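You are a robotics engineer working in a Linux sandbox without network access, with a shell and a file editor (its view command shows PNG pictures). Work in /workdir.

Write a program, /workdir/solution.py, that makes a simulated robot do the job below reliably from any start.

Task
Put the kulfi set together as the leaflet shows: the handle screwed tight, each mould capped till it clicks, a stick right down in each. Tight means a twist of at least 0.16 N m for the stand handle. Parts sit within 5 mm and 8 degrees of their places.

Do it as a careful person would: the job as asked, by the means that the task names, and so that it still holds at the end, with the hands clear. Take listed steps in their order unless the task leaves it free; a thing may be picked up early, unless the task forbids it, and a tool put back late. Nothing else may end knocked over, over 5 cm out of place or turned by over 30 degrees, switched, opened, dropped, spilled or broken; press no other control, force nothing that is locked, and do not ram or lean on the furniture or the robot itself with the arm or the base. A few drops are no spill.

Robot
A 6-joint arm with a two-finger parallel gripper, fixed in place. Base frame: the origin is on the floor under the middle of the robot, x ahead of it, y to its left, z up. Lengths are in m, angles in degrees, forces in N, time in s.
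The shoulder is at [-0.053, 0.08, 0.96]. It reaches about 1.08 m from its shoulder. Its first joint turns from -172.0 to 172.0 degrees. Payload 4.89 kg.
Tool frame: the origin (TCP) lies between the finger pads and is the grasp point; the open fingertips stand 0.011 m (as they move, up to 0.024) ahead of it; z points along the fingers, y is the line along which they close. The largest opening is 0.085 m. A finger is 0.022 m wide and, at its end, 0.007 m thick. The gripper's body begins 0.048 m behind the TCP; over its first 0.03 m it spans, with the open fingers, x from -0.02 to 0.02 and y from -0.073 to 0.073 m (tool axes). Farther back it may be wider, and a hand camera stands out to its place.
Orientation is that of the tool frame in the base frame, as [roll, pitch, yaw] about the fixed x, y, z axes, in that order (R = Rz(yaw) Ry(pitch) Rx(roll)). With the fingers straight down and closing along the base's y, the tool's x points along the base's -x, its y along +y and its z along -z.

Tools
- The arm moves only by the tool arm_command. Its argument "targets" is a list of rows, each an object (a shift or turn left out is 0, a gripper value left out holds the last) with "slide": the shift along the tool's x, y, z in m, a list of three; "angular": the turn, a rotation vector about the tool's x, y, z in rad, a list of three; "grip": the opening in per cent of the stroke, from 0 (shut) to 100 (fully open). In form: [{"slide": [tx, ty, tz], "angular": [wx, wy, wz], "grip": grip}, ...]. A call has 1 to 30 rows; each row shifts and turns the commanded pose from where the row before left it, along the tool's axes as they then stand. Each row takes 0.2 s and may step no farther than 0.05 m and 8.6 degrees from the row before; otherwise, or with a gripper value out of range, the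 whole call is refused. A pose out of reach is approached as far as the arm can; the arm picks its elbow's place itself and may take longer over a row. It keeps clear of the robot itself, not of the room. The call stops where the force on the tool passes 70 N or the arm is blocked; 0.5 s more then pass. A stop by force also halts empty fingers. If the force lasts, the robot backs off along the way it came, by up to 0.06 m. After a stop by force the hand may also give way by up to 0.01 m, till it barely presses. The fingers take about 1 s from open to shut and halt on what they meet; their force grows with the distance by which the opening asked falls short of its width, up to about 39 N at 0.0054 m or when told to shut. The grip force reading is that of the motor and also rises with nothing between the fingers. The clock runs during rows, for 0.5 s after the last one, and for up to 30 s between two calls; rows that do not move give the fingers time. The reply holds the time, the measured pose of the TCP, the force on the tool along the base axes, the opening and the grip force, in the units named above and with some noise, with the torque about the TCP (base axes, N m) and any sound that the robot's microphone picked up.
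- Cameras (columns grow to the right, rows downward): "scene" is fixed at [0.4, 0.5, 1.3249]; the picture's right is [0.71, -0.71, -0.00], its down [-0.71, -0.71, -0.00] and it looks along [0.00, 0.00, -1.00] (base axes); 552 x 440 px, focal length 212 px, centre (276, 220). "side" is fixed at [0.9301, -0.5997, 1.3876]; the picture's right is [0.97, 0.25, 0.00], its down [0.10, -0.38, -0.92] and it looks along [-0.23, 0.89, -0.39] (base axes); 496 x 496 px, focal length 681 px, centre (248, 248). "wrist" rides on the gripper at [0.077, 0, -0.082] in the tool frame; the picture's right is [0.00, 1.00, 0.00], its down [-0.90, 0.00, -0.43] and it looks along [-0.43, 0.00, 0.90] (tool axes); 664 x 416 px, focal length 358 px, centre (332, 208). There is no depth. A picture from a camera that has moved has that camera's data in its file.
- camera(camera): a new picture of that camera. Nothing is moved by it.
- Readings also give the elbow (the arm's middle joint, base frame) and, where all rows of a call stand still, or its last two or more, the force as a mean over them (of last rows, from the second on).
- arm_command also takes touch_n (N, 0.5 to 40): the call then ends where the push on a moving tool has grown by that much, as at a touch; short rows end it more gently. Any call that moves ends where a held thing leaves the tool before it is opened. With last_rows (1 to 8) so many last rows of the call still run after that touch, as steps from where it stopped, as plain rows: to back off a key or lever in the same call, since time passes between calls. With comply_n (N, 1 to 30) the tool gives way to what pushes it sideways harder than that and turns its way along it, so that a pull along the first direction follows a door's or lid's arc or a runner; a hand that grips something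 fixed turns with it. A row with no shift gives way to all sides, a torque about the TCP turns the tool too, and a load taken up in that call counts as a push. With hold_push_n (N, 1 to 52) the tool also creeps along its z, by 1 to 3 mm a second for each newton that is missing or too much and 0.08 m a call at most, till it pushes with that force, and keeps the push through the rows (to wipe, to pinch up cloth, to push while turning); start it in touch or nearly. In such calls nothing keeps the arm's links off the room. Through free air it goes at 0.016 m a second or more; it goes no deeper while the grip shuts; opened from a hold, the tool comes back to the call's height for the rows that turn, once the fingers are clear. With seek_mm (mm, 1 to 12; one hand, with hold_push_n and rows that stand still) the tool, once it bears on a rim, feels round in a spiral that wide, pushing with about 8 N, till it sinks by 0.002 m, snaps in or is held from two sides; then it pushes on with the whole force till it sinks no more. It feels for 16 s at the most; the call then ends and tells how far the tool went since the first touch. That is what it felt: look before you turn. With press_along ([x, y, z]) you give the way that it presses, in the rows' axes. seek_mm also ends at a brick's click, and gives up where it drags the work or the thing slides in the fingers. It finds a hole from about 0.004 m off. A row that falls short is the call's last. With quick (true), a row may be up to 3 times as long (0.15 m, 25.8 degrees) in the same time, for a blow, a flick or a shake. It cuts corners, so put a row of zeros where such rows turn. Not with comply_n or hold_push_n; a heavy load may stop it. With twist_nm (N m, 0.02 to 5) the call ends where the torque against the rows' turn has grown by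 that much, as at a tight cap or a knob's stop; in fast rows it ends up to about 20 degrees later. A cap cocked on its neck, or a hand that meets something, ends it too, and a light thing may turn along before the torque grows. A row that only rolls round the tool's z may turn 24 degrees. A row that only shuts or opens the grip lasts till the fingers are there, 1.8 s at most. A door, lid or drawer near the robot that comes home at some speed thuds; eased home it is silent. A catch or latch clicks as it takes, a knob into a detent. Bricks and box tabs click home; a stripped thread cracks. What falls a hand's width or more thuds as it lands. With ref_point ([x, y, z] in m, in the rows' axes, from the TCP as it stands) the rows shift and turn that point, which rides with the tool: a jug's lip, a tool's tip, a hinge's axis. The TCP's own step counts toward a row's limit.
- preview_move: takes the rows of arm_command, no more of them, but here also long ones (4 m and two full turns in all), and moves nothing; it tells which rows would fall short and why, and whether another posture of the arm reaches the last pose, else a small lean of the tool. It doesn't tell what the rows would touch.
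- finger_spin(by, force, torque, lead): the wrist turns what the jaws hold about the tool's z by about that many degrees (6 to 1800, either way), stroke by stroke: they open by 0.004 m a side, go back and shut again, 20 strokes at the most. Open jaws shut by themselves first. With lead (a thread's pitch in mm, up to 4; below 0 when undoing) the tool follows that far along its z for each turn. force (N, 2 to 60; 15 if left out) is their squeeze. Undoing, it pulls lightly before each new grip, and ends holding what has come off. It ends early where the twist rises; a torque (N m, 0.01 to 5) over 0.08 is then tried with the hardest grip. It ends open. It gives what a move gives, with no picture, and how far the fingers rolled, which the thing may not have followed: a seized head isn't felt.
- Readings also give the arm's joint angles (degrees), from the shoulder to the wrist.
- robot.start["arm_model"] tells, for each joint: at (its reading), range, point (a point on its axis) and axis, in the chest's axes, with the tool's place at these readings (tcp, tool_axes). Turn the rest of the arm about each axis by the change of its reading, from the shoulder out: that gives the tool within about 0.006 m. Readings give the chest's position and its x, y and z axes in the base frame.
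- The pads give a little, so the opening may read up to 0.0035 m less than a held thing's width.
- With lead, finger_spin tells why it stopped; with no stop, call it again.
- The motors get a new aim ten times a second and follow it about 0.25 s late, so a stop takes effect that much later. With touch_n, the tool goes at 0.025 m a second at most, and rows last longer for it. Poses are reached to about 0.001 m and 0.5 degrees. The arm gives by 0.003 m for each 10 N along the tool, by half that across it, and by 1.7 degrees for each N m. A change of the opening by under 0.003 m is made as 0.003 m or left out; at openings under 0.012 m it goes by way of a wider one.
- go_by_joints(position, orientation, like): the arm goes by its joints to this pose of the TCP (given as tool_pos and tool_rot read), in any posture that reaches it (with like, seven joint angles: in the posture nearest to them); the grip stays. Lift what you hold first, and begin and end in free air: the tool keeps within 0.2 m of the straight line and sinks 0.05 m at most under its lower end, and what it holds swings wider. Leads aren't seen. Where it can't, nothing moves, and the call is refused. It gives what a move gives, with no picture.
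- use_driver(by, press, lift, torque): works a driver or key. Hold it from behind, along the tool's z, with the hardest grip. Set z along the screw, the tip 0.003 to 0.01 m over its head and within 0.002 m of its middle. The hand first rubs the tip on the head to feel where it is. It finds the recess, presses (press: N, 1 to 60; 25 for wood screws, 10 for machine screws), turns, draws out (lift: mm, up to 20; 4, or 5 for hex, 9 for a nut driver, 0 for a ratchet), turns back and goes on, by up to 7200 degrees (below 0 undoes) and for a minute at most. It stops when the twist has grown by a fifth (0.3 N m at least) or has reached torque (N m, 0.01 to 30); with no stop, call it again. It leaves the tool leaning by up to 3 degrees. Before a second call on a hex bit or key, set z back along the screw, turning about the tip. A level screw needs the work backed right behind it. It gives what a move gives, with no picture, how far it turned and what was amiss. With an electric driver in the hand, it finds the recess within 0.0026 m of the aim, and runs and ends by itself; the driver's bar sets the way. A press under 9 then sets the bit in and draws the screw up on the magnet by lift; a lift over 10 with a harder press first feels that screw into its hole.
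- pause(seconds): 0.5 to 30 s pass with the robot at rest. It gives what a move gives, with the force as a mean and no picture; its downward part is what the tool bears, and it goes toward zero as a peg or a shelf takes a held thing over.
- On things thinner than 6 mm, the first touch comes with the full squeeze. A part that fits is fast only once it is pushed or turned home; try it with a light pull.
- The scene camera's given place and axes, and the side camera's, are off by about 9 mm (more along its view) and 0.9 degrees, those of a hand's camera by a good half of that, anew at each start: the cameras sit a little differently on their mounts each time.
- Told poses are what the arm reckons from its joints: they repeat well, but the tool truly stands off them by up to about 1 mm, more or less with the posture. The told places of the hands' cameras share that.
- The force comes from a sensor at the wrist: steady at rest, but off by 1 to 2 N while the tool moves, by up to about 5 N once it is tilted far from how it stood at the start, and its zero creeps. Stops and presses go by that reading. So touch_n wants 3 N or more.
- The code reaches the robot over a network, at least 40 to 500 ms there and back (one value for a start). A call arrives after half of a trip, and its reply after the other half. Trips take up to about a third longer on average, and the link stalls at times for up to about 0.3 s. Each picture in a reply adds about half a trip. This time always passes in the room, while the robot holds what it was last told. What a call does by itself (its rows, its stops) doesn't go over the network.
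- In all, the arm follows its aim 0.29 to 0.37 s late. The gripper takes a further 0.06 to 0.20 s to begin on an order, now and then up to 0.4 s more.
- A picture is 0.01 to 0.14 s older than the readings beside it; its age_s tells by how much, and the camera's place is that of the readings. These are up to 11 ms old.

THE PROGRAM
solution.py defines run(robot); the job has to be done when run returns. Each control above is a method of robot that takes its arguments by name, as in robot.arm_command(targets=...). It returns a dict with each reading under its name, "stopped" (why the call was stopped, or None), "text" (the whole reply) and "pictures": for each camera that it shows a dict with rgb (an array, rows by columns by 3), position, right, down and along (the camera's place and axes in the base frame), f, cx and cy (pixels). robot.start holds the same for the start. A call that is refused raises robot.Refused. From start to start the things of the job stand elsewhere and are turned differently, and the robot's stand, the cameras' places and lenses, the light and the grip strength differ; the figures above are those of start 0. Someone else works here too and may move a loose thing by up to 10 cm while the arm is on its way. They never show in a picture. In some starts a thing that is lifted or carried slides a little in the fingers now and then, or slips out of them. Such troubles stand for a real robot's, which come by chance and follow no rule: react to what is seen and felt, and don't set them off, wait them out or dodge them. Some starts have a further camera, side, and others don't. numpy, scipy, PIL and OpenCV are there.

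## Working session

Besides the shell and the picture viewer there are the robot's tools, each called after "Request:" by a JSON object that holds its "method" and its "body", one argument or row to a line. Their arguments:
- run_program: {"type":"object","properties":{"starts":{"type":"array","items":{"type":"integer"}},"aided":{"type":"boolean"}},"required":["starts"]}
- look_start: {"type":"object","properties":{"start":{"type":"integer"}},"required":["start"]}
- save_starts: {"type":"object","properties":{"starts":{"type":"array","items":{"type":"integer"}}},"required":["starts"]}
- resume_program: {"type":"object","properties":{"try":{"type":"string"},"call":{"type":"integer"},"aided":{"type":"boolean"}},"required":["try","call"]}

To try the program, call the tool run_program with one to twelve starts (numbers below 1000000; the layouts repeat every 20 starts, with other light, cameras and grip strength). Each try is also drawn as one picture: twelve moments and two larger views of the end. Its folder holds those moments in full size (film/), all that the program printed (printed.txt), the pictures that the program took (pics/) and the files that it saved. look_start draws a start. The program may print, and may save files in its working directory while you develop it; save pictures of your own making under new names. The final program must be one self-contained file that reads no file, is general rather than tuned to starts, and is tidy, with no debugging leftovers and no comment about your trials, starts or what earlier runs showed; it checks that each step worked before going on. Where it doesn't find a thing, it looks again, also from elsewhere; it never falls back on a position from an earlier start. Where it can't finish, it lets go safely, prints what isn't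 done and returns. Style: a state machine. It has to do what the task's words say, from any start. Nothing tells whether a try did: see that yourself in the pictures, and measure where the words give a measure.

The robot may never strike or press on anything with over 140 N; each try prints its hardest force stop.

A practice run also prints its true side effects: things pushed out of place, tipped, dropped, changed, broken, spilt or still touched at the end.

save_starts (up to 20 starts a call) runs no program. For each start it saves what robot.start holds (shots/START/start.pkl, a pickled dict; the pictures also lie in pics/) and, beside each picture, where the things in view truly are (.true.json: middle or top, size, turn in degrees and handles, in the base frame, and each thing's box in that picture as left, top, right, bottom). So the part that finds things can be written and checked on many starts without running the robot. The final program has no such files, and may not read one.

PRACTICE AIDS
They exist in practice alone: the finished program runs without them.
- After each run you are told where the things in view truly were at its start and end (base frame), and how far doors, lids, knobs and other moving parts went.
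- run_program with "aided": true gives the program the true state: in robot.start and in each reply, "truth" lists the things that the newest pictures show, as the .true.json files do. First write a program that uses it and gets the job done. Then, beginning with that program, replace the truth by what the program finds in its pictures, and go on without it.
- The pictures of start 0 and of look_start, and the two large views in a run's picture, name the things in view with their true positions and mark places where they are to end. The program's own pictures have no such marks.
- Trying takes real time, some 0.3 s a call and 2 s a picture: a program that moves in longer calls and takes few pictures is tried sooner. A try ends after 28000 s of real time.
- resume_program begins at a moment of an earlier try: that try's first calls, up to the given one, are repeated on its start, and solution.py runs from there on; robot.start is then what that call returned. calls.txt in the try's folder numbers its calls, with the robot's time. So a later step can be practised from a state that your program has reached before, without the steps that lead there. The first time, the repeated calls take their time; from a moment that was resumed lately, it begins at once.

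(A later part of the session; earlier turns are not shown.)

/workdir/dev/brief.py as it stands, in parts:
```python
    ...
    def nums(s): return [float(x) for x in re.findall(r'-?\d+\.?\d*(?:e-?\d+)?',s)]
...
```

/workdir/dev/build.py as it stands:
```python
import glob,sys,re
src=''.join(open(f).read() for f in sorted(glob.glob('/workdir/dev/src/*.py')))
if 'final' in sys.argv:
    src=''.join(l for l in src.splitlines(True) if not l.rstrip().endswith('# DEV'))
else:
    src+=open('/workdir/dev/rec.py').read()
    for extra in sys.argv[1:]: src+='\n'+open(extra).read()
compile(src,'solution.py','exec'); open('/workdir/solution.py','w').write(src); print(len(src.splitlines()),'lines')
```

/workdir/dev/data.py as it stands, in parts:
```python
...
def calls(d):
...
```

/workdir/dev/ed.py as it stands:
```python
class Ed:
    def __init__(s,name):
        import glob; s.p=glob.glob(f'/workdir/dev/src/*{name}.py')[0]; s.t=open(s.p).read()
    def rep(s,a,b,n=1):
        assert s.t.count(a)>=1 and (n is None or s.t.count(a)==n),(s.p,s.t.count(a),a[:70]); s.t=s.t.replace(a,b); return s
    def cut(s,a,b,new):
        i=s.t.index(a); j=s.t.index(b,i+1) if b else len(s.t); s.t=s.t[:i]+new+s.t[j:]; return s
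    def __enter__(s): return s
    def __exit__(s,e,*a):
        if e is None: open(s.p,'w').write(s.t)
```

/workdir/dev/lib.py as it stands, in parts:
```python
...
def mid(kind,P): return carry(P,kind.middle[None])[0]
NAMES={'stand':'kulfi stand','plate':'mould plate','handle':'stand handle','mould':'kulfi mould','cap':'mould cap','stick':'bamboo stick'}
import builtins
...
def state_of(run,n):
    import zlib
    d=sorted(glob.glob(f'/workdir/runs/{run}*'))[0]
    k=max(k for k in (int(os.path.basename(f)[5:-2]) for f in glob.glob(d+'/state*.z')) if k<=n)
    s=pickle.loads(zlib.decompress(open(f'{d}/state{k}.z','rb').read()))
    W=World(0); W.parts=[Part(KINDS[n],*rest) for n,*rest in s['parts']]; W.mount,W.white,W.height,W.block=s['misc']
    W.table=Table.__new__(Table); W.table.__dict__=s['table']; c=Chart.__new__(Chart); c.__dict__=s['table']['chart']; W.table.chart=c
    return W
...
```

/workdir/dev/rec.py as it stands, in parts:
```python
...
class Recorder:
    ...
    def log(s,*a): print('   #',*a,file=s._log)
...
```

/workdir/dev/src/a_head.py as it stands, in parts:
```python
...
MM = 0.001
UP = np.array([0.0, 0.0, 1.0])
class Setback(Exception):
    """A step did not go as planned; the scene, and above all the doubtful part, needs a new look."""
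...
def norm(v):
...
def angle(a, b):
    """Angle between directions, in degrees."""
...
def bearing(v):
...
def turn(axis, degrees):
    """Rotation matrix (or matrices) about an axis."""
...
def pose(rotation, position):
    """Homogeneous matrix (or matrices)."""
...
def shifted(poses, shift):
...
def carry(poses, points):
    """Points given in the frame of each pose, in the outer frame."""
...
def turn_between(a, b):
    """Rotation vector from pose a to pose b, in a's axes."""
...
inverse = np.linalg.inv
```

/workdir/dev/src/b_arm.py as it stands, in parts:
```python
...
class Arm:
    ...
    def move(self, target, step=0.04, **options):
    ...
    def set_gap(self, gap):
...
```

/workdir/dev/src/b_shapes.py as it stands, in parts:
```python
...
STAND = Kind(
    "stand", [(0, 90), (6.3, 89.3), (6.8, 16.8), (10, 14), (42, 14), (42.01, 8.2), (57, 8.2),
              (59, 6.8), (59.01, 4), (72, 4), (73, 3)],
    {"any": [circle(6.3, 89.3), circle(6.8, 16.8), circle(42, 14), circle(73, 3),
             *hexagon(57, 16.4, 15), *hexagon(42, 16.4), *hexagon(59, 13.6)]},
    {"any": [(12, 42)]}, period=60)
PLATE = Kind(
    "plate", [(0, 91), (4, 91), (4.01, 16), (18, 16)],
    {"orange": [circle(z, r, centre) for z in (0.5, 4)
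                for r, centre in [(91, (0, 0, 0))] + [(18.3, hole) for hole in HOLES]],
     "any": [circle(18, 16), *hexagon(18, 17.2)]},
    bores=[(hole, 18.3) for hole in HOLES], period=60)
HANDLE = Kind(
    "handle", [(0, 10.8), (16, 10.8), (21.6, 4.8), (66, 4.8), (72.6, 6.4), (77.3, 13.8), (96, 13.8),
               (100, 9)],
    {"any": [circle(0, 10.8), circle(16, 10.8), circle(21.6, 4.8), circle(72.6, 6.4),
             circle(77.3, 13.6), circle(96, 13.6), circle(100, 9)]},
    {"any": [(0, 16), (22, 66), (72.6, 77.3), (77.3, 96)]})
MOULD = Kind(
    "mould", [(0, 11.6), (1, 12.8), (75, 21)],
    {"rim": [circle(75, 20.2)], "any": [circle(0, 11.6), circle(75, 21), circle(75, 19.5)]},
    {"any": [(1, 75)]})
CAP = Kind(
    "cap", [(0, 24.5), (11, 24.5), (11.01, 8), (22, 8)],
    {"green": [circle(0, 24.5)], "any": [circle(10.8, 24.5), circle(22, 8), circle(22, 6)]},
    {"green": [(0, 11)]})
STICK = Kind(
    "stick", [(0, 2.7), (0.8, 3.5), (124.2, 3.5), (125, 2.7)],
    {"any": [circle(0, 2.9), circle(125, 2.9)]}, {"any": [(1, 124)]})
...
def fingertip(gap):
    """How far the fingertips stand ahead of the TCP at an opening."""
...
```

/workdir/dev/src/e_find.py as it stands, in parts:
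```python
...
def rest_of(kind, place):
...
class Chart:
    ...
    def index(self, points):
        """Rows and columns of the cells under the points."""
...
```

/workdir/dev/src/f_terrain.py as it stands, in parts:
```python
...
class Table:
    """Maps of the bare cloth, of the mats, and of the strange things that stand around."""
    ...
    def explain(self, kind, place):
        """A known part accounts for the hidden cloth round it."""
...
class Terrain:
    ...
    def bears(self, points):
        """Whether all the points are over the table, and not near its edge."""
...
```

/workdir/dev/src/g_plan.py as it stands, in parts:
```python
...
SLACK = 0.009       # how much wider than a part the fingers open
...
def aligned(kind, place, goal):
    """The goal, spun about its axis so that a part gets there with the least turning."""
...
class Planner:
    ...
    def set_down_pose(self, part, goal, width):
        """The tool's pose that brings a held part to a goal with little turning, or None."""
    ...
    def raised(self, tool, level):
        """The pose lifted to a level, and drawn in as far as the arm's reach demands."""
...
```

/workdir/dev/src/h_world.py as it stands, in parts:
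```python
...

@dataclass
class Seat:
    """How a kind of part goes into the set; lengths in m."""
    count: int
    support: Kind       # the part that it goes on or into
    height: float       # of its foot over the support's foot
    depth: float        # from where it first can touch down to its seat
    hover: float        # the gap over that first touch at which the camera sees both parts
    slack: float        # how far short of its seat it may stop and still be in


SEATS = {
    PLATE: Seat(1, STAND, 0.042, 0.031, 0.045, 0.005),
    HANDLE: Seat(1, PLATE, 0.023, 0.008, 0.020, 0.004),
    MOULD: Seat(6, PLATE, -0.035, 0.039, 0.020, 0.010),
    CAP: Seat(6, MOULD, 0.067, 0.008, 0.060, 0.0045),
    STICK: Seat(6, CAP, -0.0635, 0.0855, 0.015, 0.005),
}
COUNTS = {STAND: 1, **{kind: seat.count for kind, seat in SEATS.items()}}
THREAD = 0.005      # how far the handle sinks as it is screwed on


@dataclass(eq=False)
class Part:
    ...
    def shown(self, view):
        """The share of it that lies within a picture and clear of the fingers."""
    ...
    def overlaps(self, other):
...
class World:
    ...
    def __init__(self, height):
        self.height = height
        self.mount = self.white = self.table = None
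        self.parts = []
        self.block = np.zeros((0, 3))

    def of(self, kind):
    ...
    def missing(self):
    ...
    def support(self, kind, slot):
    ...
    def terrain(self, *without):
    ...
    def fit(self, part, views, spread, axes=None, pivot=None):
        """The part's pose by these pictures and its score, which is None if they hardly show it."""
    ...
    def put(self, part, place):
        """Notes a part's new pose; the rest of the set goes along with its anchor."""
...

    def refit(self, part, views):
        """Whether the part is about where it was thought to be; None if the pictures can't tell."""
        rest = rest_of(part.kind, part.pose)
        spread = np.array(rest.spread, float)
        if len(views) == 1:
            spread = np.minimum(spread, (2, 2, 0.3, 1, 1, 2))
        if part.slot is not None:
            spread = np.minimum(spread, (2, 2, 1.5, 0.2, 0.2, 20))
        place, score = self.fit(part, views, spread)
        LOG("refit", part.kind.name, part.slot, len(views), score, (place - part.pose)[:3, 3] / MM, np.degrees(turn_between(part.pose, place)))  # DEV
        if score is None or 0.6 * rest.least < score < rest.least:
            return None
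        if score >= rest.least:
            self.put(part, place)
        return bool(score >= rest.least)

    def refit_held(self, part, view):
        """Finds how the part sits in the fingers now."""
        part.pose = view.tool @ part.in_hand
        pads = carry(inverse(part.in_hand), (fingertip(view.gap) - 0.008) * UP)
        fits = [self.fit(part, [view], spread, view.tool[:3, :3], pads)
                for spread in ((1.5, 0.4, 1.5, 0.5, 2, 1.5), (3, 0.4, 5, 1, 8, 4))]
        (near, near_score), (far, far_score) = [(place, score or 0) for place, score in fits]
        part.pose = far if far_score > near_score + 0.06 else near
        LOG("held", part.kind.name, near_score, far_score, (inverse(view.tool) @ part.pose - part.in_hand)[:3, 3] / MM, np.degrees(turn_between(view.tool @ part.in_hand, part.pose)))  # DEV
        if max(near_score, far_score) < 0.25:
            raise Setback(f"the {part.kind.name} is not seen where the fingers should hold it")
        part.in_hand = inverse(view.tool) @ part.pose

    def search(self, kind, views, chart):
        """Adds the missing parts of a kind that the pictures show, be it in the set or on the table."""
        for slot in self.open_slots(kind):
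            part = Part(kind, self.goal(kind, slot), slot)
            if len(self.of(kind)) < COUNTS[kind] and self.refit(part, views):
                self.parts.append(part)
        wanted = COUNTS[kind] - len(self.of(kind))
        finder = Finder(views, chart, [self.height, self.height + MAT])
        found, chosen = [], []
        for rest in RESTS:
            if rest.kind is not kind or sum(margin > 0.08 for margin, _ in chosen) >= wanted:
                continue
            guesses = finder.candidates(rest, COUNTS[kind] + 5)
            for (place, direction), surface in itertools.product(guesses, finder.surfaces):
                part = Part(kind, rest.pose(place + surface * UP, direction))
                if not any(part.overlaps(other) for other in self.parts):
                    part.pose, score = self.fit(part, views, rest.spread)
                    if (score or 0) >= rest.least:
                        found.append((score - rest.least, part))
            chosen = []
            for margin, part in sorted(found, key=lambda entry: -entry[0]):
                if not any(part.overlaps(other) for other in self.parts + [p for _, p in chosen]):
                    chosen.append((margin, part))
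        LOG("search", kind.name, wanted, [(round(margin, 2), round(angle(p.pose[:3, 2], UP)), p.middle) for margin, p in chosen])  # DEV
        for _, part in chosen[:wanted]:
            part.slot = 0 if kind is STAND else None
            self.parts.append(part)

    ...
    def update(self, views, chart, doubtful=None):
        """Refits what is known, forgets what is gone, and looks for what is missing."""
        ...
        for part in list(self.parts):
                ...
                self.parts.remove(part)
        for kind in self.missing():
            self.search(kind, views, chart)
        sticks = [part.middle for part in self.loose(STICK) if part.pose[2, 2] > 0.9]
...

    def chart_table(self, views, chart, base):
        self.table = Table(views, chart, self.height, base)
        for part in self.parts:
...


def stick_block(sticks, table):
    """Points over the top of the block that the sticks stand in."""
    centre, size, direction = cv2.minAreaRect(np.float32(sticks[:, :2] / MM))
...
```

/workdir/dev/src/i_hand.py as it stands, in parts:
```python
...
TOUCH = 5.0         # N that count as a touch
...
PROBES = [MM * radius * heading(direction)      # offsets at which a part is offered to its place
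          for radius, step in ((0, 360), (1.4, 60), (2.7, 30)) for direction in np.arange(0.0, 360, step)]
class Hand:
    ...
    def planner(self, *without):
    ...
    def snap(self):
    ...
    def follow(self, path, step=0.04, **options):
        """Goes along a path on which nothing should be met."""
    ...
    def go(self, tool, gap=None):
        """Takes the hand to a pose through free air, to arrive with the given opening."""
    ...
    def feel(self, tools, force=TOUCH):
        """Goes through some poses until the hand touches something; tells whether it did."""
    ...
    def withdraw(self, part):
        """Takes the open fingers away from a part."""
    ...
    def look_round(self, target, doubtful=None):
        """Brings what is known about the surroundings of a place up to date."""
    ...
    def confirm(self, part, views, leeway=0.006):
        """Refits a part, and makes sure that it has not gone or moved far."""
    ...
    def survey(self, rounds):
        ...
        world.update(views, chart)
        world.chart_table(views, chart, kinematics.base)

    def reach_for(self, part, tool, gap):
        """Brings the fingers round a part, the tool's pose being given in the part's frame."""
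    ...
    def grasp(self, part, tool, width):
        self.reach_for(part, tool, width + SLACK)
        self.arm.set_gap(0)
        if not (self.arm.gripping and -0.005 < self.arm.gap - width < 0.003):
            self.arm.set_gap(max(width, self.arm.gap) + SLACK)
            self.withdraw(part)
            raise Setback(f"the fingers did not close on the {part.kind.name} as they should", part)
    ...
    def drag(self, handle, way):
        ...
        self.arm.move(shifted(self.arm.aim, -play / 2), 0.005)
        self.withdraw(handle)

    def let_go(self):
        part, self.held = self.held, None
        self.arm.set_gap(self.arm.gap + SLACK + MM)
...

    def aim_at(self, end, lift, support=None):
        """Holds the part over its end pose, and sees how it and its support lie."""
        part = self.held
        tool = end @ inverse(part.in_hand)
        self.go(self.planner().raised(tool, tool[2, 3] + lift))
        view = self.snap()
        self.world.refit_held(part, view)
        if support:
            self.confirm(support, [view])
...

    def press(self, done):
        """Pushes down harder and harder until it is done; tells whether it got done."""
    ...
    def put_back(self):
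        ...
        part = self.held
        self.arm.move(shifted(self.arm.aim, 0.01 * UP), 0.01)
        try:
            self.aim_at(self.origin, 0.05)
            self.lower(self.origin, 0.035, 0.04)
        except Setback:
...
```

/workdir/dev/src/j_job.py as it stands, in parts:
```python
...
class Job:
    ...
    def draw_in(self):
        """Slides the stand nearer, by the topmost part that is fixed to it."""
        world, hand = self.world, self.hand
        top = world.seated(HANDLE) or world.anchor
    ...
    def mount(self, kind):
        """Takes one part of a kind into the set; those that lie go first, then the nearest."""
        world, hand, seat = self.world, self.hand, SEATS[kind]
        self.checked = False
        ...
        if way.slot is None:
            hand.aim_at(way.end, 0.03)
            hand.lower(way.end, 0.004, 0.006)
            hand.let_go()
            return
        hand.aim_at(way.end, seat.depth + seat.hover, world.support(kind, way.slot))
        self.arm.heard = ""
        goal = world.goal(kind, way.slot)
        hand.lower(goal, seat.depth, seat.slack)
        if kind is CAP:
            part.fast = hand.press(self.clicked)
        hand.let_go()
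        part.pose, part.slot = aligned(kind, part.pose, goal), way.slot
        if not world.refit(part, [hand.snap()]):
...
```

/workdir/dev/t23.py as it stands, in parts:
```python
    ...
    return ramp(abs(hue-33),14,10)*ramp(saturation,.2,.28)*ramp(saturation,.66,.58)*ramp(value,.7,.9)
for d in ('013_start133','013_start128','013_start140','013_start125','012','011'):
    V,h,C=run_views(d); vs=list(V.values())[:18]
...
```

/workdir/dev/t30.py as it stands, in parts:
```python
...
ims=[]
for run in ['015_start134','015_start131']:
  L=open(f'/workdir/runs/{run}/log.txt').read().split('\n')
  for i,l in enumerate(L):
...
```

View /workdir/v/s.png

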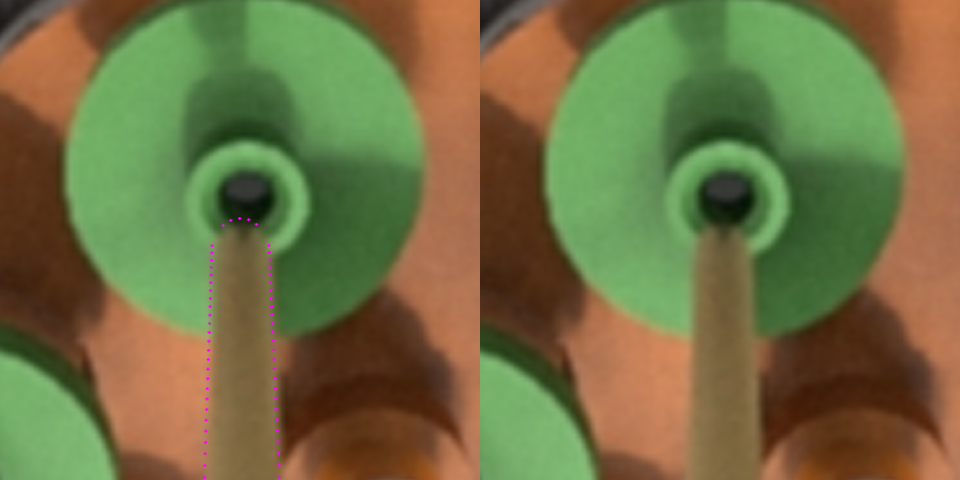

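```bash
cd /workdir/dev; export OMP_NUM_THREADS=1 OPENBLAS_NUM_THREADS=1
cat > t31.py <<'E'
from lib import *
for run in ['015_start138','015_start134','013_start125','013_start140','015_start148','015_start153','015_start131','015_start136','012_start122']:
  d=f'/workdir/runs/{run}'; L=open(d+'/log.txt').read().split('\n'); C=calls(d); print(run,[l[l.index('width'):][:70] for l in L if 'way handle' in l][-1])
  for i,l in enumerate(L):
    if 'lowered handle' in l:
        n=int(L[i-1].split()[0]); 
        def tr(n):
            T={t['name']:t for t in C[n][2].get('truth') or []}; return T.get('stand handle'),T.get('mould plate') or T.get('kulfi stand')
        h,p=tr(n-1); h2,p2=tr(n)
        if h and p and h2: print('  ',n,l[19:].replace('  ',' ')[:75],'| before',np.round((np.array(h['centre'])-p['centre'])[:2]/MM,1),h.get('tilt'),'after',np.round((np.array(h2['centre'])-p['centre'])/MM,1),h2.get('tilt'))
print(h)
E
python t31.py
```

```text
015_start138 width 0.0096 pitch 70.00000000000001 tilts [19.036792085573662, 70.000
   115  [0. 0. 0.] 5.0 True [-0.056 0.152 6.739] | before [0. 1.] 1 after [ 0.  0. 71.] 0
   117  [1.4 0. 0. ] 5.0 True [ 2.044 -0.048 6.039] | before [2. 0.] 1 after [ 2.  0. 70.] 0
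   119  [0.7  1.212 0.  ] 5.0 True [0.144 0.652 7.039] | before [-2.  2.] 1 after [-2.  1. 71.] 1
   121  [-0.7  1.212 0.  ] 5.0 True [-0.656 2.152 7.839] | before [-2.  3.] 1 after [-2.  3. 72.] 1
   123  [-1.4 0.  0. ] 5.0 True [-1.056 -0.248 8.039] | before [-3.  0.] 1 after [-3.  0. 72.] 1
   125  [-0.7  -1.212 0.  ] 5.0 True [-1.256 -1.048 8.239] | before [-3. -1.] 1 after [-3. -1. 72.] 1
   127  [ 0.7  -1.212 0.  ] 5.0 True [ 1.044 -1.648 7.339] | before [-1. -1.] 1 after [-1. -1. 72.] 0
   129  [2.7 0. 0. ] 5.0 True [2.444 0.152 7.939] | before [2. 1.] 0 after [ 2.  1. 72.] 0
   131  [2.338 1.35 0.  ] 5.0 True [2.944 1.452 7.939] | before [2. 3.] 1 after [ 2.  3. 72.] 1
   133  [1.35 2.338 0.  ] 5.0 True [0.844 2.352 8.339] | before [0. 4.] 1 after [ 0.  4. 72.] 1
   135  [0. 2.7 0. ] 5.0 True [-0.356 2.352 8.139] | before [-1.  4.] 0 after [-1.  4. 72.] 0
   137  [-1.35  2.338 0.  ] 5.0 True [-1.356 2.852 8.139] | before [-1.  4.] 0 after [-2.  4. 72.] 0
   139  [-2.338 1.35  0.  ] 5.0 True [-1.856 1.352 8.139] | before [-3.  3.] 1 after [-3.  3. 72.] 1
   141  [-2.7 0.  0. ] 5.0 True [-2.856 -0.048 7.939] | before [-4.  1.] 0 after [-4.  1. 72.] 0
   143  [-2.338 -1.35  0.  ] 5.0 True [-2.356 -1.148 7.639] | before [-3.  0.] 0 after [-3.  0. 72.] 0
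   145  [-1.35 -2.338 0.  ] 5.0 True [-1.356 -2.448 8.039] | before [-2. -1.] 1 after [-2. -1. 72.] 0
   147  [-0. -2.7 0. ] 5.0 True [-0.156 -2.248 8.239] | before [-1. -1.] 0 after [-1. -1. 72.] 0
   149  [ 1.35 -2.338 0.  ] 5.0 True [ 0.244 -2.448 0.339] | before [0. 0.] 1 after [ 0.  0. 64.] 0
015_start134 width 0.0096 pitch 75.0 tilts [26.25808662807026, 75.0]
   83  [0. 0. 0.] 5.0 True [0.006 0.494 8.058] | before [1. 2.] 2 after [ 1.  2. 72.] 1
   85  [1.4 0. 0. ] 5.0 True [ 1.906 -0.206 8.058] | before [3. 1.] 0 after [ 3.  1. 72.] 1
   87  [0.7  1.212 0.  ] 5.0 True [-0.194 -0.006 0.258] | before [2. 2.] 1 after [ 0.  0. 64.] 0
013_start125 width 0.027600000000000003 pitch 70.00000000000001 tilts [31.702781797
   86  (0, 0) 5.0 True [-0.49  0.347 -0.045] | before [-1.  1.] 0 after [ 0.  1. 64.] 0
013_start140 width 0.027600000000000003 pitch 49.99999999999998 tilts [37.796017235
   85  (0, 0) 5.0 True [0.558 0.84 7.54 ] | before [1. 1.] 2 after [ 1.  1. 72.] 0
   88  (1.5, 0) 5.0 True [-1.342 -1.46  7.14 ] | before [ 0. -2.] 1 after [-2. -4. 71.] 4
   91  (-1.5, 0) 5.0 True [0.658 1.04 8.24 ] | before [ 0. -1.] 4 after [ 0. -1. 72.] 4
   94  (0, 1.5) 5.0 True [-0.342 1.44  7.74 ] | before [-1. -1.] 4 after [ 0.  0. 72.] 0
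   97  (0, -1.5) 5.0 True [ 0.758 -1.36  8.14 ] | before [ 1. -2.] 1 after [ 1. -2. 72.] 1
   100  (3, 0) 5.0 True [-1.942 -1.86  7.74 ] | before [-2. -3.] 0 after [-1. -3. 72.] 0
   103  (-3, 0) 5.0 True [1.958 1.84 7.74 ] | before [2. 1.] 1 after [ 2.  1. 72.] 1
   111  (0, 0) 5.0 True [ 0.081 -0.783 -0.671] | before [-179.  148.] 88 after [-178.  148.  -30.] 87
   139  (0, 0) 5.0 True [ 0.704 -0.189 1.328] | before [-1.  0.] 0 after [ 0.  0. 64.] 0
015_start148 width 0.0096 pitch 50.0 tilts [37.74945295882059, 50.0]
   194  [0. 0. 0.] 5.0 True [ 0.104 -0.229 0.025] | before [ -47. -156.] 88 after [ -47. -156.  -38.] 87
   213  [0. 0. 0.] 5.0 True [-0.223 -0.352 0.401] | before [1. 1.] 1 after [ 1.  0. 64.] 0
015_start153 width 0.027600000000000003 pitch 60.00000000000001 tilts [27.529569227
   115  [0. 0. 0.] 5.0 True [-0.514 -0.67  0.786] | before [ 362. -480.] 88 after [ 362. -480.  -38.] 88
   134  [0. 0. 0.] 5.0 True [-1.084 -1.202 0.3 ] | before [1. 2.] 2 after [ 0.  0. 64.] 0
015_start131 width 0.0096 pitch 75.0 tilts [21.906901338976947, 75.0]
   81  [0. 0. 0.] 5.0 True [0.311 0.324 3.083] | before [-1. -1.] 0 after [-1.  0. 68.] 0
015_start136 width 0.0096 pitch 45.0 tilts [41.84517620051067, 45.0]
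   81  [0. 0. 0.] 5.0 True [ 0.863 0.44 -0.049] | before [ -58. -162.] 87 after [ -57. -161.  -38.] 87
   102  [0. 0. 0.] 5.0 True [-0.081 0.233 0.329] | before [ 0. -1.] 0 after [ 0. -1. 64.] 0
012_start122 width 0.027600000000000003 pitch 50.00000000000001 tilts [31.956675051
   105  (0, 0) 5.0 True [-0.189 -0.25 -0.522] | before [0. 0.] 1 after [ 0.  0. 64.] 0
{'name': 'stand handle', 'centre': [0.482, 0.753, 0.889], 'size': [0.028, 0.028, 0.1], 'yaw': -95.0, 'tilt': 1, 'foot_top_z': [0.838, 0.939]}
```

```bash
cd /workdir/dev; export OMP_NUM_THREADS=1 OPENBLAS_NUM_THREADS=1
cp -r src src_bak1
cat > e40.py <<'E'
from ed import Ed
with Ed('world') as e:
    e.rep("STICK: Seat(6, CAP, -0.0635, 0.0855, 0.015, 0.005)","STICK: Seat(6, CAP, -0.0635, 0.0855, 0.040, 0.005)")
    e.rep("""        self.parts = []
        self.block""","""        self.parts = []
        self.hunches = []       # places where a missing part may be, for a closer look
        self.block""")
    e.cut("    def refit(self, part, views):","    def search(",'''    def refit(self, part, views):
        """Whether the part is about where it was thought to be; None if the pictures can't tell."""
        rest = rest_of(part.kind, part.pose)
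        spread, axes = np.array(rest.spread, float), None
        if part.slot is not None:
            spread = np.minimum(spread, (2, 2, 1.5, 0.2, 0.2, 20))
        if len(views) == 1:     # one picture can't tell how far off a thing is
            sight = part.middle - views[0].eye
            if part.slot is not None and angle(sight, -UP) > 55:
                spread, axes = np.minimum(spread, (0.2, 2, 2, 1, 1, 2)), turn(UP, bearing(sight))
            else:
                spread = np.minimum(spread, (2, 2, 0.3, 1, 1, 2))
        place, score = self.fit(part, views, spread, axes)
        LOG("refit", part.kind.name, part.slot, len(views), score, (place - part.pose)[:3, 3] / MM, np.degrees(turn_between(part.pose, place)))  # DEV
        if score is None or 0.6 * rest.least < score < rest.least:
            return None
        if score >= rest.least:
            self.put(part, place)
        return bool(score >= rest.least)

    def refit_held(self, part, view):
        """Finds how the part sits in the fingers; a wider shift needs a clearly better fit."""
        part.pose = view.tool @ part.in_hand
        pads = carry(inverse(part.in_hand), (fingertip(view.gap) - 0.008) * UP)
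        fits = [self.fit(part, [view], spread, view.tool[:3, :3], pads) for spread in SHIFTS_IN_HAND]
        scores = np.array([score or 0 for _, score in fits])
        if scores.max() < 0.25:
            LOG("held", part.kind.name, scores)  # DEV
            raise Setback(f"the {part.kind.name} is not seen where the fingers should hold it")
        part.pose = fits[np.argmax(scores - 0.045 * np.arange(len(fits)))][0]
        LOG("held", part.kind.name, scores, (inverse(view.tool) @ part.pose - part.in_hand)[:3, 3] / MM, np.degrees(turn_between(view.tool @ part.in_hand, part.pose)))  # DEV
        part.in_hand = inverse(view.tool) @ part.pose

''')
    e.rep('''THREAD = 0.005      # how far the handle sinks as it is screwed on
''','''THREAD = 0.005      # how far the handle sinks as it is screwed on
SHIFTS_IN_HAND = [(0.6, 0.3, 0.8, 0.2, 0.4, 0.3), (1.5, 0.4, 2.5, 0.5, 2, 1.5), (3, 0.4, 5, 1, 8, 4)]
''')
    e.rep('''        found, chosen = [], []
''','''        found, chosen, unsure = [], [], []
''')
    e.rep('''                    if (score or 0) >= rest.least:
                        found.append((score - rest.least, part))
''','''                    margin = (score or 0) - rest.least
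                    sure = margin >= 0 and sum(part.shown(view) > 0.6 for view in views) >= 2
                    (found if sure else unsure).append((margin, part))
''')
    e.cut('''            chosen = []
            for margin''','''        LOG("search"''','''            chosen = self.apart(found)
''')
    e.rep('''            self.parts.append(part)

    def follow_set''','''            self.parts.append(part)
        if len(chosen) < wanted:
            self.hunches += [part.middle for _, part in self.apart(unsure)[:wanted - len(chosen) + 2]]

    def apart(self, fits):
        """The fits, best first, that take the room neither of a better one nor of a known part."""
        kept = []
        for margin, part in sorted(fits, key=lambda fit: -fit[0]):
            if not any(part.overlaps(other) for other in self.parts + [other for _, other in kept]):
                kept.append((margin, part))
        return kept

    def follow_set''')
    e.rep('''        for kind in self.missing():
            self.search''','''        self.hunches = []
        for kind in self.missing():
            self.search''')
    e.cut("    def chart_table(","\ndef stick_block",'''    def explain_table(self):
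        for part in self.parts:
            self.table.explain(part.kind, part.pose)

''')
with Ed('hand') as e:
    e.rep('''        world.chart_table(views, chart, kinematics.base)
''','''        world.table = Table(views, chart, world.height, kinematics.base)
        world.explain_table()
        for place in world.hunches:
            if world.missing() and world.terrain().bears(place[None]):
                self.look_round(place)
        world.explain_table()
''')
    e.rep('''        self.reach_for(part, tool, width + SLACK)
        self.arm.set_gap(0)
''','''        self.reach_for(part, tool, width + SLACK)
        if part.kind is STICK and rest_of(STICK, part.pose).lying:      # the tips must be right down
            self.feel([shifted(self.arm.aim, -0.005 * UP)], 3)
        self.arm.set_gap(0)
''')
    e.rep('''        self.withdraw(handle)
''','''        self.withdraw(handle)
        self.world.parts.remove(handle)
        self.look_round(handle.middle)
''')
    e.cut("    def aim_at(","    def press(",'''    def offer(self, end, seat, support=None):
        """Brings the held part down to an end pose, which moves along with its support.

        Before each try the camera shows how both lie; later tries are made a little aside.
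        """
        part = self.held
        for offset in PROBES if support else PROBES[:3]:
            tool = end @ inverse(part.in_hand)
            self.go(self.planner().raised(tool, tool[2, 3] + seat.depth + seat.hover))
            view = self.snap()
            self.world.refit_held(part, view)
            if support:
                before = support.pose
                self.confirm(support, [view])
                end = support.pose @ inverse(before) @ end
            LOG("offer", offset / MM)  # DEV
            if self.lower(shifted(end, offset), seat):
                return
        raise Setback(f"the {part.kind.name} did not go down into its place")

    def lower(self, goal, seat):
        """Lowers the held part by touch and tells whether it got down; if not, lifts it again."""
        part = self.held
        tool = self.planner().set_down_pose(part, goal, self.arm.gap)
        if tool is None:
            raise Setback(f"the {part.kind.name} can't be set down as it is held")
        above = shifted(tool, (seat.depth + 0.006) * UP)
        self.go(above)
        for force in (TOUCH, 2.5 * TOUCH):
            touched = self.feel([shifted(tool, -0.008 * UP)], force)
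            LOG("lowered", part.kind.name, force, touched, (self.arm.pose - tool)[:3, 3] / MM)  # DEV
            if touched and self.arm.pose[2, 3] - tool[2, 3] < seat.slack:
                return True
        self.follow(np.stack([self.arm.aim, above]), 0.01)
        if not touched:
            raise Setback(f"nothing bore the {part.kind.name} where it should rest")
        return False

''')
    e.rep('''        part = self.held
        self.arm.move(shifted(self.arm.aim, 0.01 * UP), 0.01)
        try:
            self.aim_at(self.origin, 0.05)
            self.lower(self.origin, 0.035, 0.04)
''','''        self.arm.move(shifted(self.arm.aim, 0.01 * UP), 0.01)
        try:
            self.offer(self.origin, ORIGIN)
''')
with Ed('world') as e:
    e.cut("@dataclass\nclass Seat:","COUNTS =",'''@dataclass
class Seat:
    """How a part goes down into its place; lengths in m."""
    depth: float            # from where it first can touch down to its seat
    hover: float            # the gap over that first touch at which the camera shows it well
    slack: float            # how far short of its seat it may stop and still be in
    support: Kind = None    # the part that it goes on or into
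    height: float = 0.0     # of its foot over the support's foot
    count: int = 1


SEATS = {
    PLATE: Seat(0.031, 0.045, 0.005, STAND, 0.042),
    HANDLE: Seat(0.008, 0.020, 0.004, PLATE, 0.023),
    MOULD: Seat(0.039, 0.020, 0.010, PLATE, -0.035, 6),
    CAP: Seat(0.008, 0.060, 0.0045, MOULD, 0.067, 6),
    STICK: Seat(0.0855, 0.040, 0.005, CAP, -0.0635, 6),
}
CLOTH = Seat(0.004, 0.026, 0.006)       # a free spot on the table
ORIGIN = Seat(0.035, 0.020, 0.012)      # where a part was taken from, be it a rack or a hole
''')
with Ed('job') as e:
    e.rep('''            hand.aim_at(way.end, 0.03)
            hand.lower(way.end, 0.004, 0.006)
''','''            hand.offer(way.end, CLOTH)
''')
    e.rep('''        hand.aim_at(way.end, seat.depth + seat.hover, world.support(kind, way.slot))
        self.arm.heard = ""
        goal = world.goal(kind, way.slot)
        hand.lower(goal, seat.depth, seat.slack)
''','''        self.arm.heard = ""
        hand.offer(way.end, SEATS[kind], world.support(kind, way.slot))
''')
    e.rep("aligned(kind, part.pose, goal), way.slot","aligned(kind, part.pose, world.goal(kind, way.slot)), way.slot")
    e.rep("world, hand, seat = self.world, self.hand, SEATS[kind]","world, hand = self.world, self.hand")
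E
python e40.py && python build.py; cat b2.py; cat brief.py
```

```text
1977 lines
"only the unusual lines of brief"
import subprocess,sys,re
for l in subprocess.run([sys.executable,'/workdir/dev/brief.py',sys.argv[1]],capture_output=True,text=True).stdout.splitlines():
    odd=re.search(r'==|SETBACK|RECOVER|SURVEY|!!|\?|mm|dg| R-?\d|untouched|sN|HANDLE|CHECK|CLICK| L\S+ L|L[2-9]|L\d\d|@| [a-z]{2}[0-3]?\d[ /]|H[0-3]\d',l+' ')
    if odd: print(l[:int(sys.argv[2]) if len(sys.argv)>2 else 260])
"short account of a run's log"
import sys,glob,re,numpy as np
for d in sorted(glob.glob(f'/workdir/runs/{sys.argv[1]}*')):
    L=open(d+'/log.txt').read().splitlines(); print('==',d[14:]); line=''; n=0; state=''
    def nums(s): return [float(x) for x in re.findall(r'-?\d+\.?\d*(?:e-?\d+)?',s)]
    for l in L:
        if not l.startswith('   #'):
            n=int(l.split()[0])
            if 'leant' in l or 'thud' in l or 'crack' in l or 'left' in l: line+=f' !!{n}:{l[-90:]}'
            if l.endswith('snap'): line+=' snap%.0f'%nums(l.split(' F ')[1])[2]
            continue
        w=l.split()[1:]
        if w[0]=='STATE':
            if line: print(line)
            state=w[1]; line=f'{n} {state}'
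        elif w[0]=='way':
            v=nums(l); line+=f' c{v[3]:.1f} s{l.split("slot ")[1][:1]} w{v[-4]*1000:.0f} p{v[-3]:.0f} t{v[-2]:.0f}>{v[-1]:.0f}'
        elif w[0]=='refit':
            if w[4]=='None': line+=' ?' if w[3]=='1' else ''; continue
            v=nums(l.split(w[4],1)[1]); sc=float(w[4]); mv=np.linalg.norm(v[:3])
            if state not in('SURVEY','RECOVER','CHECK') or sc<.42 or mv>2: line+=f' {w[1][:2]}{sc*100:.0f}'+(f'/{mv:.0f}' if mv>1.5 else '')
        elif w[0]=='held':
            v=nums(l); line+=f' H{max(v[:2])*100:.0f}'+(f'/{np.linalg.norm(v[2:5]):.0f}mm' if np.linalg.norm(v[2:5])>2 else '')+(f'/{np.linalg.norm(v[5:7]):.0f}dg' if np.linalg.norm(v[5:7])>2 else '')
        elif w[0]=='reached': v=nums(l); line+=f' R{v[2]:.0f}' if abs(v[2])>1.5 else ''
        elif w[0]=='lowered': v=nums(l); line+=f' L{v[-1]:.1f}'+('' if 'True' in l else 'untouched')
        elif w[0]=='search':
            m=re.findall(r'\(([\d.]+), (\d+), array',l); line+=f' [{w[1]} {w[2]}:'+','.join(f'{float(a)*100:.0f}'+(f'@{b}' if int(b)>20 else '') for a,b in m)+']'
        elif w[0]=='calibrated': line+=f' h{float(w[1]):.4f}'
        elif w[0]=='busy': pass
        else: line+=' <'+' '.join(w)[:150]+'>'
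    print(line)
```

```bash
cd /workdir/dev; python - <<'E'
t=open('brief.py').read()
t=t.replace("""v=nums(l); line+=f' H{max(v[:2])*100:.0f}'+(f'/{np.linalg.norm(v[2:5]):.0f}mm' if np.linalg.norm(v[2:5])>2 else '')+(f'/{np.linalg.norm(v[5:7]):.0f}dg' if np.linalg.norm(v[5:7])>2 else '')""","""v=nums(l); line+=f' H{max(v[:3])*100:.0f}'+(f'/{np.linalg.norm(v[3:6]):.0f}mm' if np.linalg.norm(v[3:6])>2 else '')+(f'/{np.linalg.norm(v[6:8]):.0f}dg' if np.linalg.norm(v[6:8])>2 else '')""")
t=t.replace("elif w[0]=='busy': pass","elif w[0] in('busy','offer'): pass")
open('brief.py','w').write(t)
E
```

```text
(no output)
```

Request:
{"method": "run_program", "body": {
  "starts": [161,163,164,166,167,169],
  "aided": true
}}

```text
start 161: the program ran to its end; ended at 899 s after 445 calls; force stops 0; side effects: none; picture: runs/017_start161/film.png
truly, at the start (base frame, m): kulfi stand middle [0.511, 0.68, 0.796], turned -40.0 degrees; mould plate middle [0.164, 0.961, 0.783], turned -34.0 degrees; kulfi mould middle [0.625, 0.346, 0.805], turned -50.0 degrees; bamboo stick middle [0.23, 0.75, 0.83], turned -51.0 degrees; kulfi mould middle [0.68, 0.393, 0.805], turned -50.0 degrees; bamboo stick middle [0.261, 0.775, 0.83], turned -51.0 degrees; kulfi mould middle [0.735, 0.439, 0.805], turned -50.0 degrees; bamboo stick middle [0.292, 0.8, 0.83], turned -51.0 degrees; kulfi mould middle [0.655, 0.264, 0.805], turned -52.0 degrees; bamboo stick middle [0.254, 0.72, 0.83], turned -51.0 degrees; kulfi mould middle [0.729, 0.31, 0.805], turned 74.0 degrees; bamboo stick middle [0.285, 0.745, 0.83], turned -51.0 degrees; kulfi mould middle [0.85, 0.339, 0.776], turned -132.0 degrees; bamboo stick middle [0.316, 0.77, 0.83], turned -51.0 degrees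; stand handle middle [0.358, 0.865, 0.777], turned 57.0 degrees; mould cap middle [0.53, 0.459, 0.779], turned -50.0 degrees
truly, at the end (base frame, m): kulfi stand middle [0.511, 0.68, 0.796], turned -40.0 degrees; mould plate middle [0.511, 0.68, 0.811], turned -99.0 degrees; kulfi mould middle [0.46, 0.722, 0.804], turned -66.0 degrees; bamboo stick middle [0.499, 0.616, 0.833], turned -61.0 degrees; kulfi mould middle [0.573, 0.703, 0.804], turned -89.0 degrees; bamboo stick middle [0.45, 0.657, 0.833], turned -55.0 degrees; kulfi mould middle [0.521, 0.745, 0.804], turned -30.0 degrees; bamboo stick middle [0.46, 0.721, 0.833], turned -100.0 degrees; kulfi mould middle [0.45, 0.658, 0.804], turned -43.0 degrees; bamboo stick middle [0.561, 0.639, 0.834], turned -134.0 degrees; kulfi mould middle [0.562, 0.639, 0.804], turned 88.0 degrees; bamboo stick middle [0.572, 0.702, 0.834], turned -64.0 degrees; kulfi mould middle [0.5, 0.616, 0.804], turned -36.0 degrees; bamboo stick middle [0.52, 0.744, 0.834], turned -60.0 degrees; stand handle middle [0.511, 0.68, 0.87], turned -141.0 degrees; mould cap middle [0.46, 0.722, 0.845], turned 15.0 degrees
The kulfi set is put together.

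start 163: the program ran to its end; ended at 812 s after 436 calls; force stops 0; side effects: none; picture: runs/017_start163/film.png
truly, at the start (base frame, m): kulfi stand middle [0.416, 0.702, 0.796], turned -163.0 degrees; mould plate middle [0.049, 0.947, 0.783], turned 25.0 degrees; kulfi mould middle [0.644, 0.408, 0.805], turned -102.0 degrees; bamboo stick middle [0.17, 0.781, 0.83], turned -48.0 degrees; kulfi mould middle [0.666, 0.472, 0.805], turned -41.0 degrees; bamboo stick middle [0.199, 0.808, 0.83], turned -48.0 degrees; kulfi mould middle [0.715, 0.54, 0.805], turned 2.0 degrees; bamboo stick middle [0.229, 0.834, 0.83], turned -48.0 degrees; kulfi mould middle [0.676, 0.326, 0.805], turned 9.0 degrees; bamboo stick middle [0.195, 0.753, 0.83], turned -48.0 degrees; kulfi mould middle [0.776, 0.363, 0.776], turned 57.0 degrees; bamboo stick middle [0.225, 0.779, 0.83], turned -48.0 degrees; kulfi mould middle [0.769, 0.478, 0.805], turned -41.0 degrees; bamboo stick middle [0.254, 0.806, 0.83], turned -48.0 degrees; stand handle middle [0.315, 0.904, 0.778], turned -49.0 degrees; mould cap middle [0.507, 0.515, 0.779], turned -41.0 degrees
truly, at the end (base frame, m): kulfi stand middle [0.416, 0.702, 0.796], turned -163.0 degrees; mould plate middle [0.416, 0.702, 0.811], turned -43.0 degrees; kulfi mould middle [0.369, 0.746, 0.804], turned -89.0 degrees; bamboo stick middle [0.401, 0.638, 0.833], turned -66.0 degrees; kulfi mould middle [0.431, 0.767, 0.804], turned -36.0 degrees; bamboo stick middle [0.354, 0.682, 0.833], turned -65.0 degrees; kulfi mould middle [0.479, 0.722, 0.804], turned 129.0 degrees; bamboo stick middle [0.464, 0.658, 0.833], turned -12.0 degrees; kulfi mould middle [0.401, 0.637, 0.804], turned 38.0 degrees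; bamboo stick middle [0.369, 0.745, 0.833], turned -56.0 degrees; kulfi mould middle [0.353, 0.682, 0.804], turned -170.0 degrees; bamboo stick middle [0.478, 0.722, 0.833], turned -64.0 degrees; kulfi mould middle [0.465, 0.658, 0.804], turned 30.0 degrees; bamboo stick middle [0.43, 0.767, 0.833], turned -59.0 degrees; stand handle middle [0.416, 0.702, 0.87], turned -36.0 degrees; mould cap middle [0.369, 0.746, 0.845], turned 27.0 degrees
plate: the plate slipped out of the fingers
The kulfi set is put together.

start 164: the program ran to its end; ended at 797 s after 409 calls; force stops 0; side effects: none; picture: runs/017_start164/film.png
truly, at the start (base frame, m): kulfi stand middle [0.385, 0.591, 0.796], turned 13.0 degrees; mould plate middle [0.167, 0.881, 0.787], turned -80.0 degrees; kulfi mould middle [0.544, 0.287, 0.805], turned -48.0 degrees; bamboo stick middle [0.154, 0.669, 0.83], turned -46.0 degrees; kulfi mould middle [0.598, 0.335, 0.805], turned -48.0 degrees; bamboo stick middle [0.183, 0.696, 0.83], turned -46.0 degrees; kulfi mould middle [0.661, 0.403, 0.805], turned -27.0 degrees; bamboo stick middle [0.212, 0.724, 0.83], turned -46.0 degrees; kulfi mould middle [0.567, 0.225, 0.805], turned -28.0 degrees; bamboo stick middle [0.181, 0.641, 0.83], turned -46.0 degrees; kulfi mould middle [0.741, 0.26, 0.777], turned -122.0 degrees; bamboo stick middle [0.21, 0.669, 0.83], turned -46.0 degrees; kulfi mould middle [0.732, 0.331, 0.805], turned 59.0 degrees; bamboo stick middle [0.239, 0.696, 0.83], turned -46.0 degrees; stand handle middle [0.282, 0.764, 0.818], turned -46.0 degrees; mould cap middle [0.445, 0.397, 0.779], turned -48.0 degrees
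truly, at the end (base frame, m): kulfi stand middle [0.385, 0.591, 0.796], turned 13.0 degrees; mould plate middle [0.385, 0.591, 0.811], turned -107.0 degrees; kulfi mould middle [0.341, 0.639, 0.804], turned 56.0 degrees; bamboo stick middle [0.363, 0.528, 0.833], turned -57.0 degrees; kulfi mould middle [0.405, 0.653, 0.804], turned -44.0 degrees; bamboo stick middle [0.321, 0.576, 0.833], turned -54.0 degrees; kulfi mould middle [0.449, 0.604, 0.804], turned 105.0 degrees; bamboo stick middle [0.429, 0.545, 0.833], turned -109.0 degrees; kulfi mould middle [0.429, 0.544, 0.804], turned 48.0 degrees; bamboo stick middle [0.341, 0.638, 0.833], turned -63.0 degrees; kulfi mould middle [0.321, 0.576, 0.804], turned -30.0 degrees; bamboo stick middle [0.448, 0.604, 0.833], turned -62.0 degrees; kulfi mould middle [0.363, 0.528, 0.804], turned 114.0 degrees; bamboo stick middle [0.405, 0.652, 0.833], turned -54.0 degrees; stand handle middle [0.385, 0.591, 0.87], turned -62.0 degrees; mould cap middle [0.341, 0.639, 0.845], turned 29.0 degrees
The kulfi set is put together.

start 166: the program ran to its end; ended at 163 s after 83 calls; force stops 0; side effects: none; picture: runs/017_start166/film.png
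truly, at the start (base frame, m): kulfi stand middle [0.475, 0.659, 0.796], turned -31.0 degrees; mould plate middle [0.121, 0.926, 0.787], turned -158.0 degrees; kulfi mould middle [0.639, 0.35, 0.805], turned 173.0 degrees; bamboo stick middle [0.212, 0.767, 0.83], turned -45.0 degrees; kulfi mould middle [0.713, 0.381, 0.805], turned -46.0 degrees; bamboo stick middle [0.24, 0.795, 0.83], turned -45.0 degrees; kulfi mould middle [0.74, 0.478, 0.805], turned 172.0 degrees; bamboo stick middle [0.268, 0.824, 0.83], turned -45.0 degrees; kulfi mould middle [0.678, 0.263, 0.805], turned -6.0 degrees; bamboo stick middle [0.239, 0.74, 0.83], turned -45.0 degrees; kulfi mould middle [0.816, 0.329, 0.777], turned 73.0 degrees; bamboo stick middle [0.267, 0.768, 0.83], turned -45.0 degrees; kulfi mould middle [0.78, 0.411, 0.805], turned -45.0 degrees; bamboo stick middle [0.295, 0.797, 0.83], turned -45.0 degrees; stand handle middle [0.344, 0.838, 0.781], turned 80.0 degrees; mould cap middle [0.521, 0.466, 0.779], turned -45.0 degrees
truly, at the end (base frame, m): kulfi stand middle [0.475, 0.659, 0.796], turned -31.0 degrees; mould plate middle [0.475, 0.659, 0.811], turned 149.0 degrees; kulfi mould middle [0.639, 0.35, 0.805], turned 173.0 degrees; bamboo stick middle [0.212, 0.767, 0.83], turned -45.0 degrees; kulfi mould middle [0.713, 0.381, 0.805], turned -46.0 degrees; bamboo stick middle [0.24, 0.795, 0.83], turned -45.0 degrees; kulfi mould middle [0.74, 0.478, 0.805], turned 172.0 degrees; bamboo stick middle [0.268, 0.824, 0.83], turned -45.0 degrees; kulfi mould middle [0.678, 0.263, 0.805], turned -6.0 degrees; bamboo stick middle [0.239, 0.74, 0.83], turned -45.0 degrees; kulfi mould middle [0.816, 0.329, 0.777], turned 73.0 degrees; bamboo stick middle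 [0.267, 0.768, 0.83], turned -45.0 degrees; kulfi mould middle [0.78, 0.411, 0.805], turned -45.0 degrees; bamboo stick middle [0.295, 0.797, 0.83], turned -45.0 degrees; stand handle middle [0.475, 0.659, 0.875], turned -54.0 degrees; mould cap middle [0.521, 0.466, 0.779], turned -45.0 degrees
tighten: no free path was found
recover: no free path was found
recover: no free path was found
recover: no free path was found
recover: no free path was found
recover: no free path was found
recover: no free path was found
recover: no free path was found
while taking the hand clear: no free path was found
Not done: tighten, mould, cap, stick

start 167: the program ran to its end; ended at 876 s after 425 calls; force stops 0; side effects: none; picture: runs/017_start167/film.png
truly, at the start (base frame, m): kulfi stand middle [0.347, 0.646, 0.796], turned -142.0 degrees; mould plate middle [0.061, 0.917, 0.787], turned 3.0 degrees; kulfi mould middle [0.525, 0.306, 0.805], turned -143.0 degrees; bamboo stick middle [0.132, 0.726, 0.83], turned -36.0 degrees; kulfi mould middle [0.571, 0.377, 0.805], turned -45.0 degrees; bamboo stick middle [0.156, 0.759, 0.83], turned -36.0 degrees; kulfi mould middle [0.652, 0.436, 0.805], turned -154.0 degrees; bamboo stick middle [0.179, 0.791, 0.83], turned -36.0 degrees; kulfi mould middle [0.574, 0.26, 0.805], turned 91.0 degrees; bamboo stick middle [0.163, 0.704, 0.83], turned -36.0 degrees; kulfi mould middle [0.632, 0.345, 0.805], turned 78.0 degrees; bamboo stick middle [0.187, 0.736, 0.83], turned -36.0 degrees; kulfi mould middle [0.723, 0.435, 0.777], turned -47.0 degrees; bamboo stick middle [0.21, 0.769, 0.83], turned -36.0 degrees; stand handle middle [0.191, 0.831, 0.781], turned 138.0 degrees; mould cap middle [0.37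, 0.446, 0.777], turned 85.0 degrees
truly, at the end (base frame, m): kulfi stand middle [0.347, 0.647, 0.796], turned -141.0 degrees; mould plate middle [0.347, 0.647, 0.811], turned -22.0 degrees; kulfi mould middle [0.284, 0.671, 0.804], turned -119.0 degrees; bamboo stick middle [0.294, 0.607, 0.833], turned -51.0 degrees; kulfi mould middle [0.398, 0.686, 0.804], turned 33.0 degrees; bamboo stick middle [0.354, 0.581, 0.834], turned -58.0 degrees; kulfi mould middle [0.338, 0.713, 0.804], turned 151.0 degrees; bamboo stick middle [0.283, 0.67, 0.833], turned -81.0 degrees; kulfi mould middle [0.294, 0.606, 0.804], turned 122.0 degrees; bamboo stick middle [0.406, 0.623, 0.834], turned -127.0 degrees; kulfi mould middle [0.355, 0.581, 0.804], turned 122.0 degrees; bamboo stick middle [0.398, 0.686, 0.833], turned -51.0 degrees; kulfi mould middle [0.407, 0.623, 0.804], turned 21.0 degrees; bamboo stick middle [0.337, 0.713, 0.834], turned -53.0 degrees; stand handle middle [0.347, 0.647, 0.87], turned -43.0 degrees; mould cap middle [0.398, 0.686, 0.845], turned 168.0 degrees
The kulfi set is put together.

start 169: the program ran to its end; ended at 830 s after 414 calls; force stops 0; side effects: none; picture: runs/017_start169/film.png
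truly, at the start (base frame, m): kulfi stand middle [0.389, 0.627, 0.796], turned -47.0 degrees; mould plate middle [-0.019, 0.909, 0.781], turned 27.0 degrees; kulfi mould middle [0.558, 0.338, 0.805], turned -36.0 degrees; bamboo stick middle [0.13, 0.731, 0.83], turned -37.0 degrees; kulfi mould middle [0.601, 0.397, 0.805], turned -36.0 degrees; bamboo stick middle [0.153, 0.763, 0.83], turned -37.0 degrees; kulfi mould middle [0.643, 0.455, 0.805], turned -36.0 degrees; bamboo stick middle [0.177, 0.795, 0.83], turned -37.0 degrees; kulfi mould middle [0.602, 0.273, 0.805], turned -45.0 degrees; bamboo stick middle [0.16, 0.709, 0.83], turned -37.0 degrees; kulfi mould middle [0.661, 0.353, 0.805], turned -36.0 degrees; bamboo stick middle [0.184, 0.741, 0.83], turned -37.0 degrees; kulfi mould middle [0.703, 0.411, 0.805], turned -36.0 degrees; bamboo stick middle [0.208, 0.773, 0.83], turned -37.0 degrees; stand handle middle [0.208, 0.876, 0.781], turned -82.0 degrees; mould cap middle [0.439, 0.426, 0.779], turned -36.0 degrees
truly, at the end (base frame, m): kulfi stand middle [0.389, 0.627, 0.796], turned -47.0 degrees; mould plate middle [0.389, 0.627, 0.811], turned -47.0 degrees; kulfi mould middle [0.345, 0.674, 0.804], turned -65.0 degrees; bamboo stick middle [0.369, 0.562, 0.833], turned -60.0 degrees; kulfi mould middle [0.452, 0.641, 0.804], turned 103.0 degrees; bamboo stick middle [0.323, 0.611, 0.833], turned -54.0 degrees; kulfi mould middle [0.409, 0.69, 0.804], turned -15.0 degrees; bamboo stick middle [0.434, 0.578, 0.833], turned -24.0 degrees; kulfi mould middle [0.369, 0.563, 0.804], turned -15.0 degrees; bamboo stick middle [0.346, 0.674, 0.833], turned -56.0 degrees; kulfi mould middle [0.324, 0.611, 0.804], turned 5.0 degrees; bamboo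 stick middle [0.452, 0.64, 0.833], turned -60.0 degrees; kulfi mould middle [0.434, 0.579, 0.804], turned 30.0 degrees; bamboo stick middle [0.408, 0.689, 0.833], turned -54.0 degrees; stand handle middle [0.389, 0.627, 0.87], turned -29.0 degrees; mould cap middle [0.345, 0.674, 0.845], turned 29.0 degrees
The kulfi set is put together.
```

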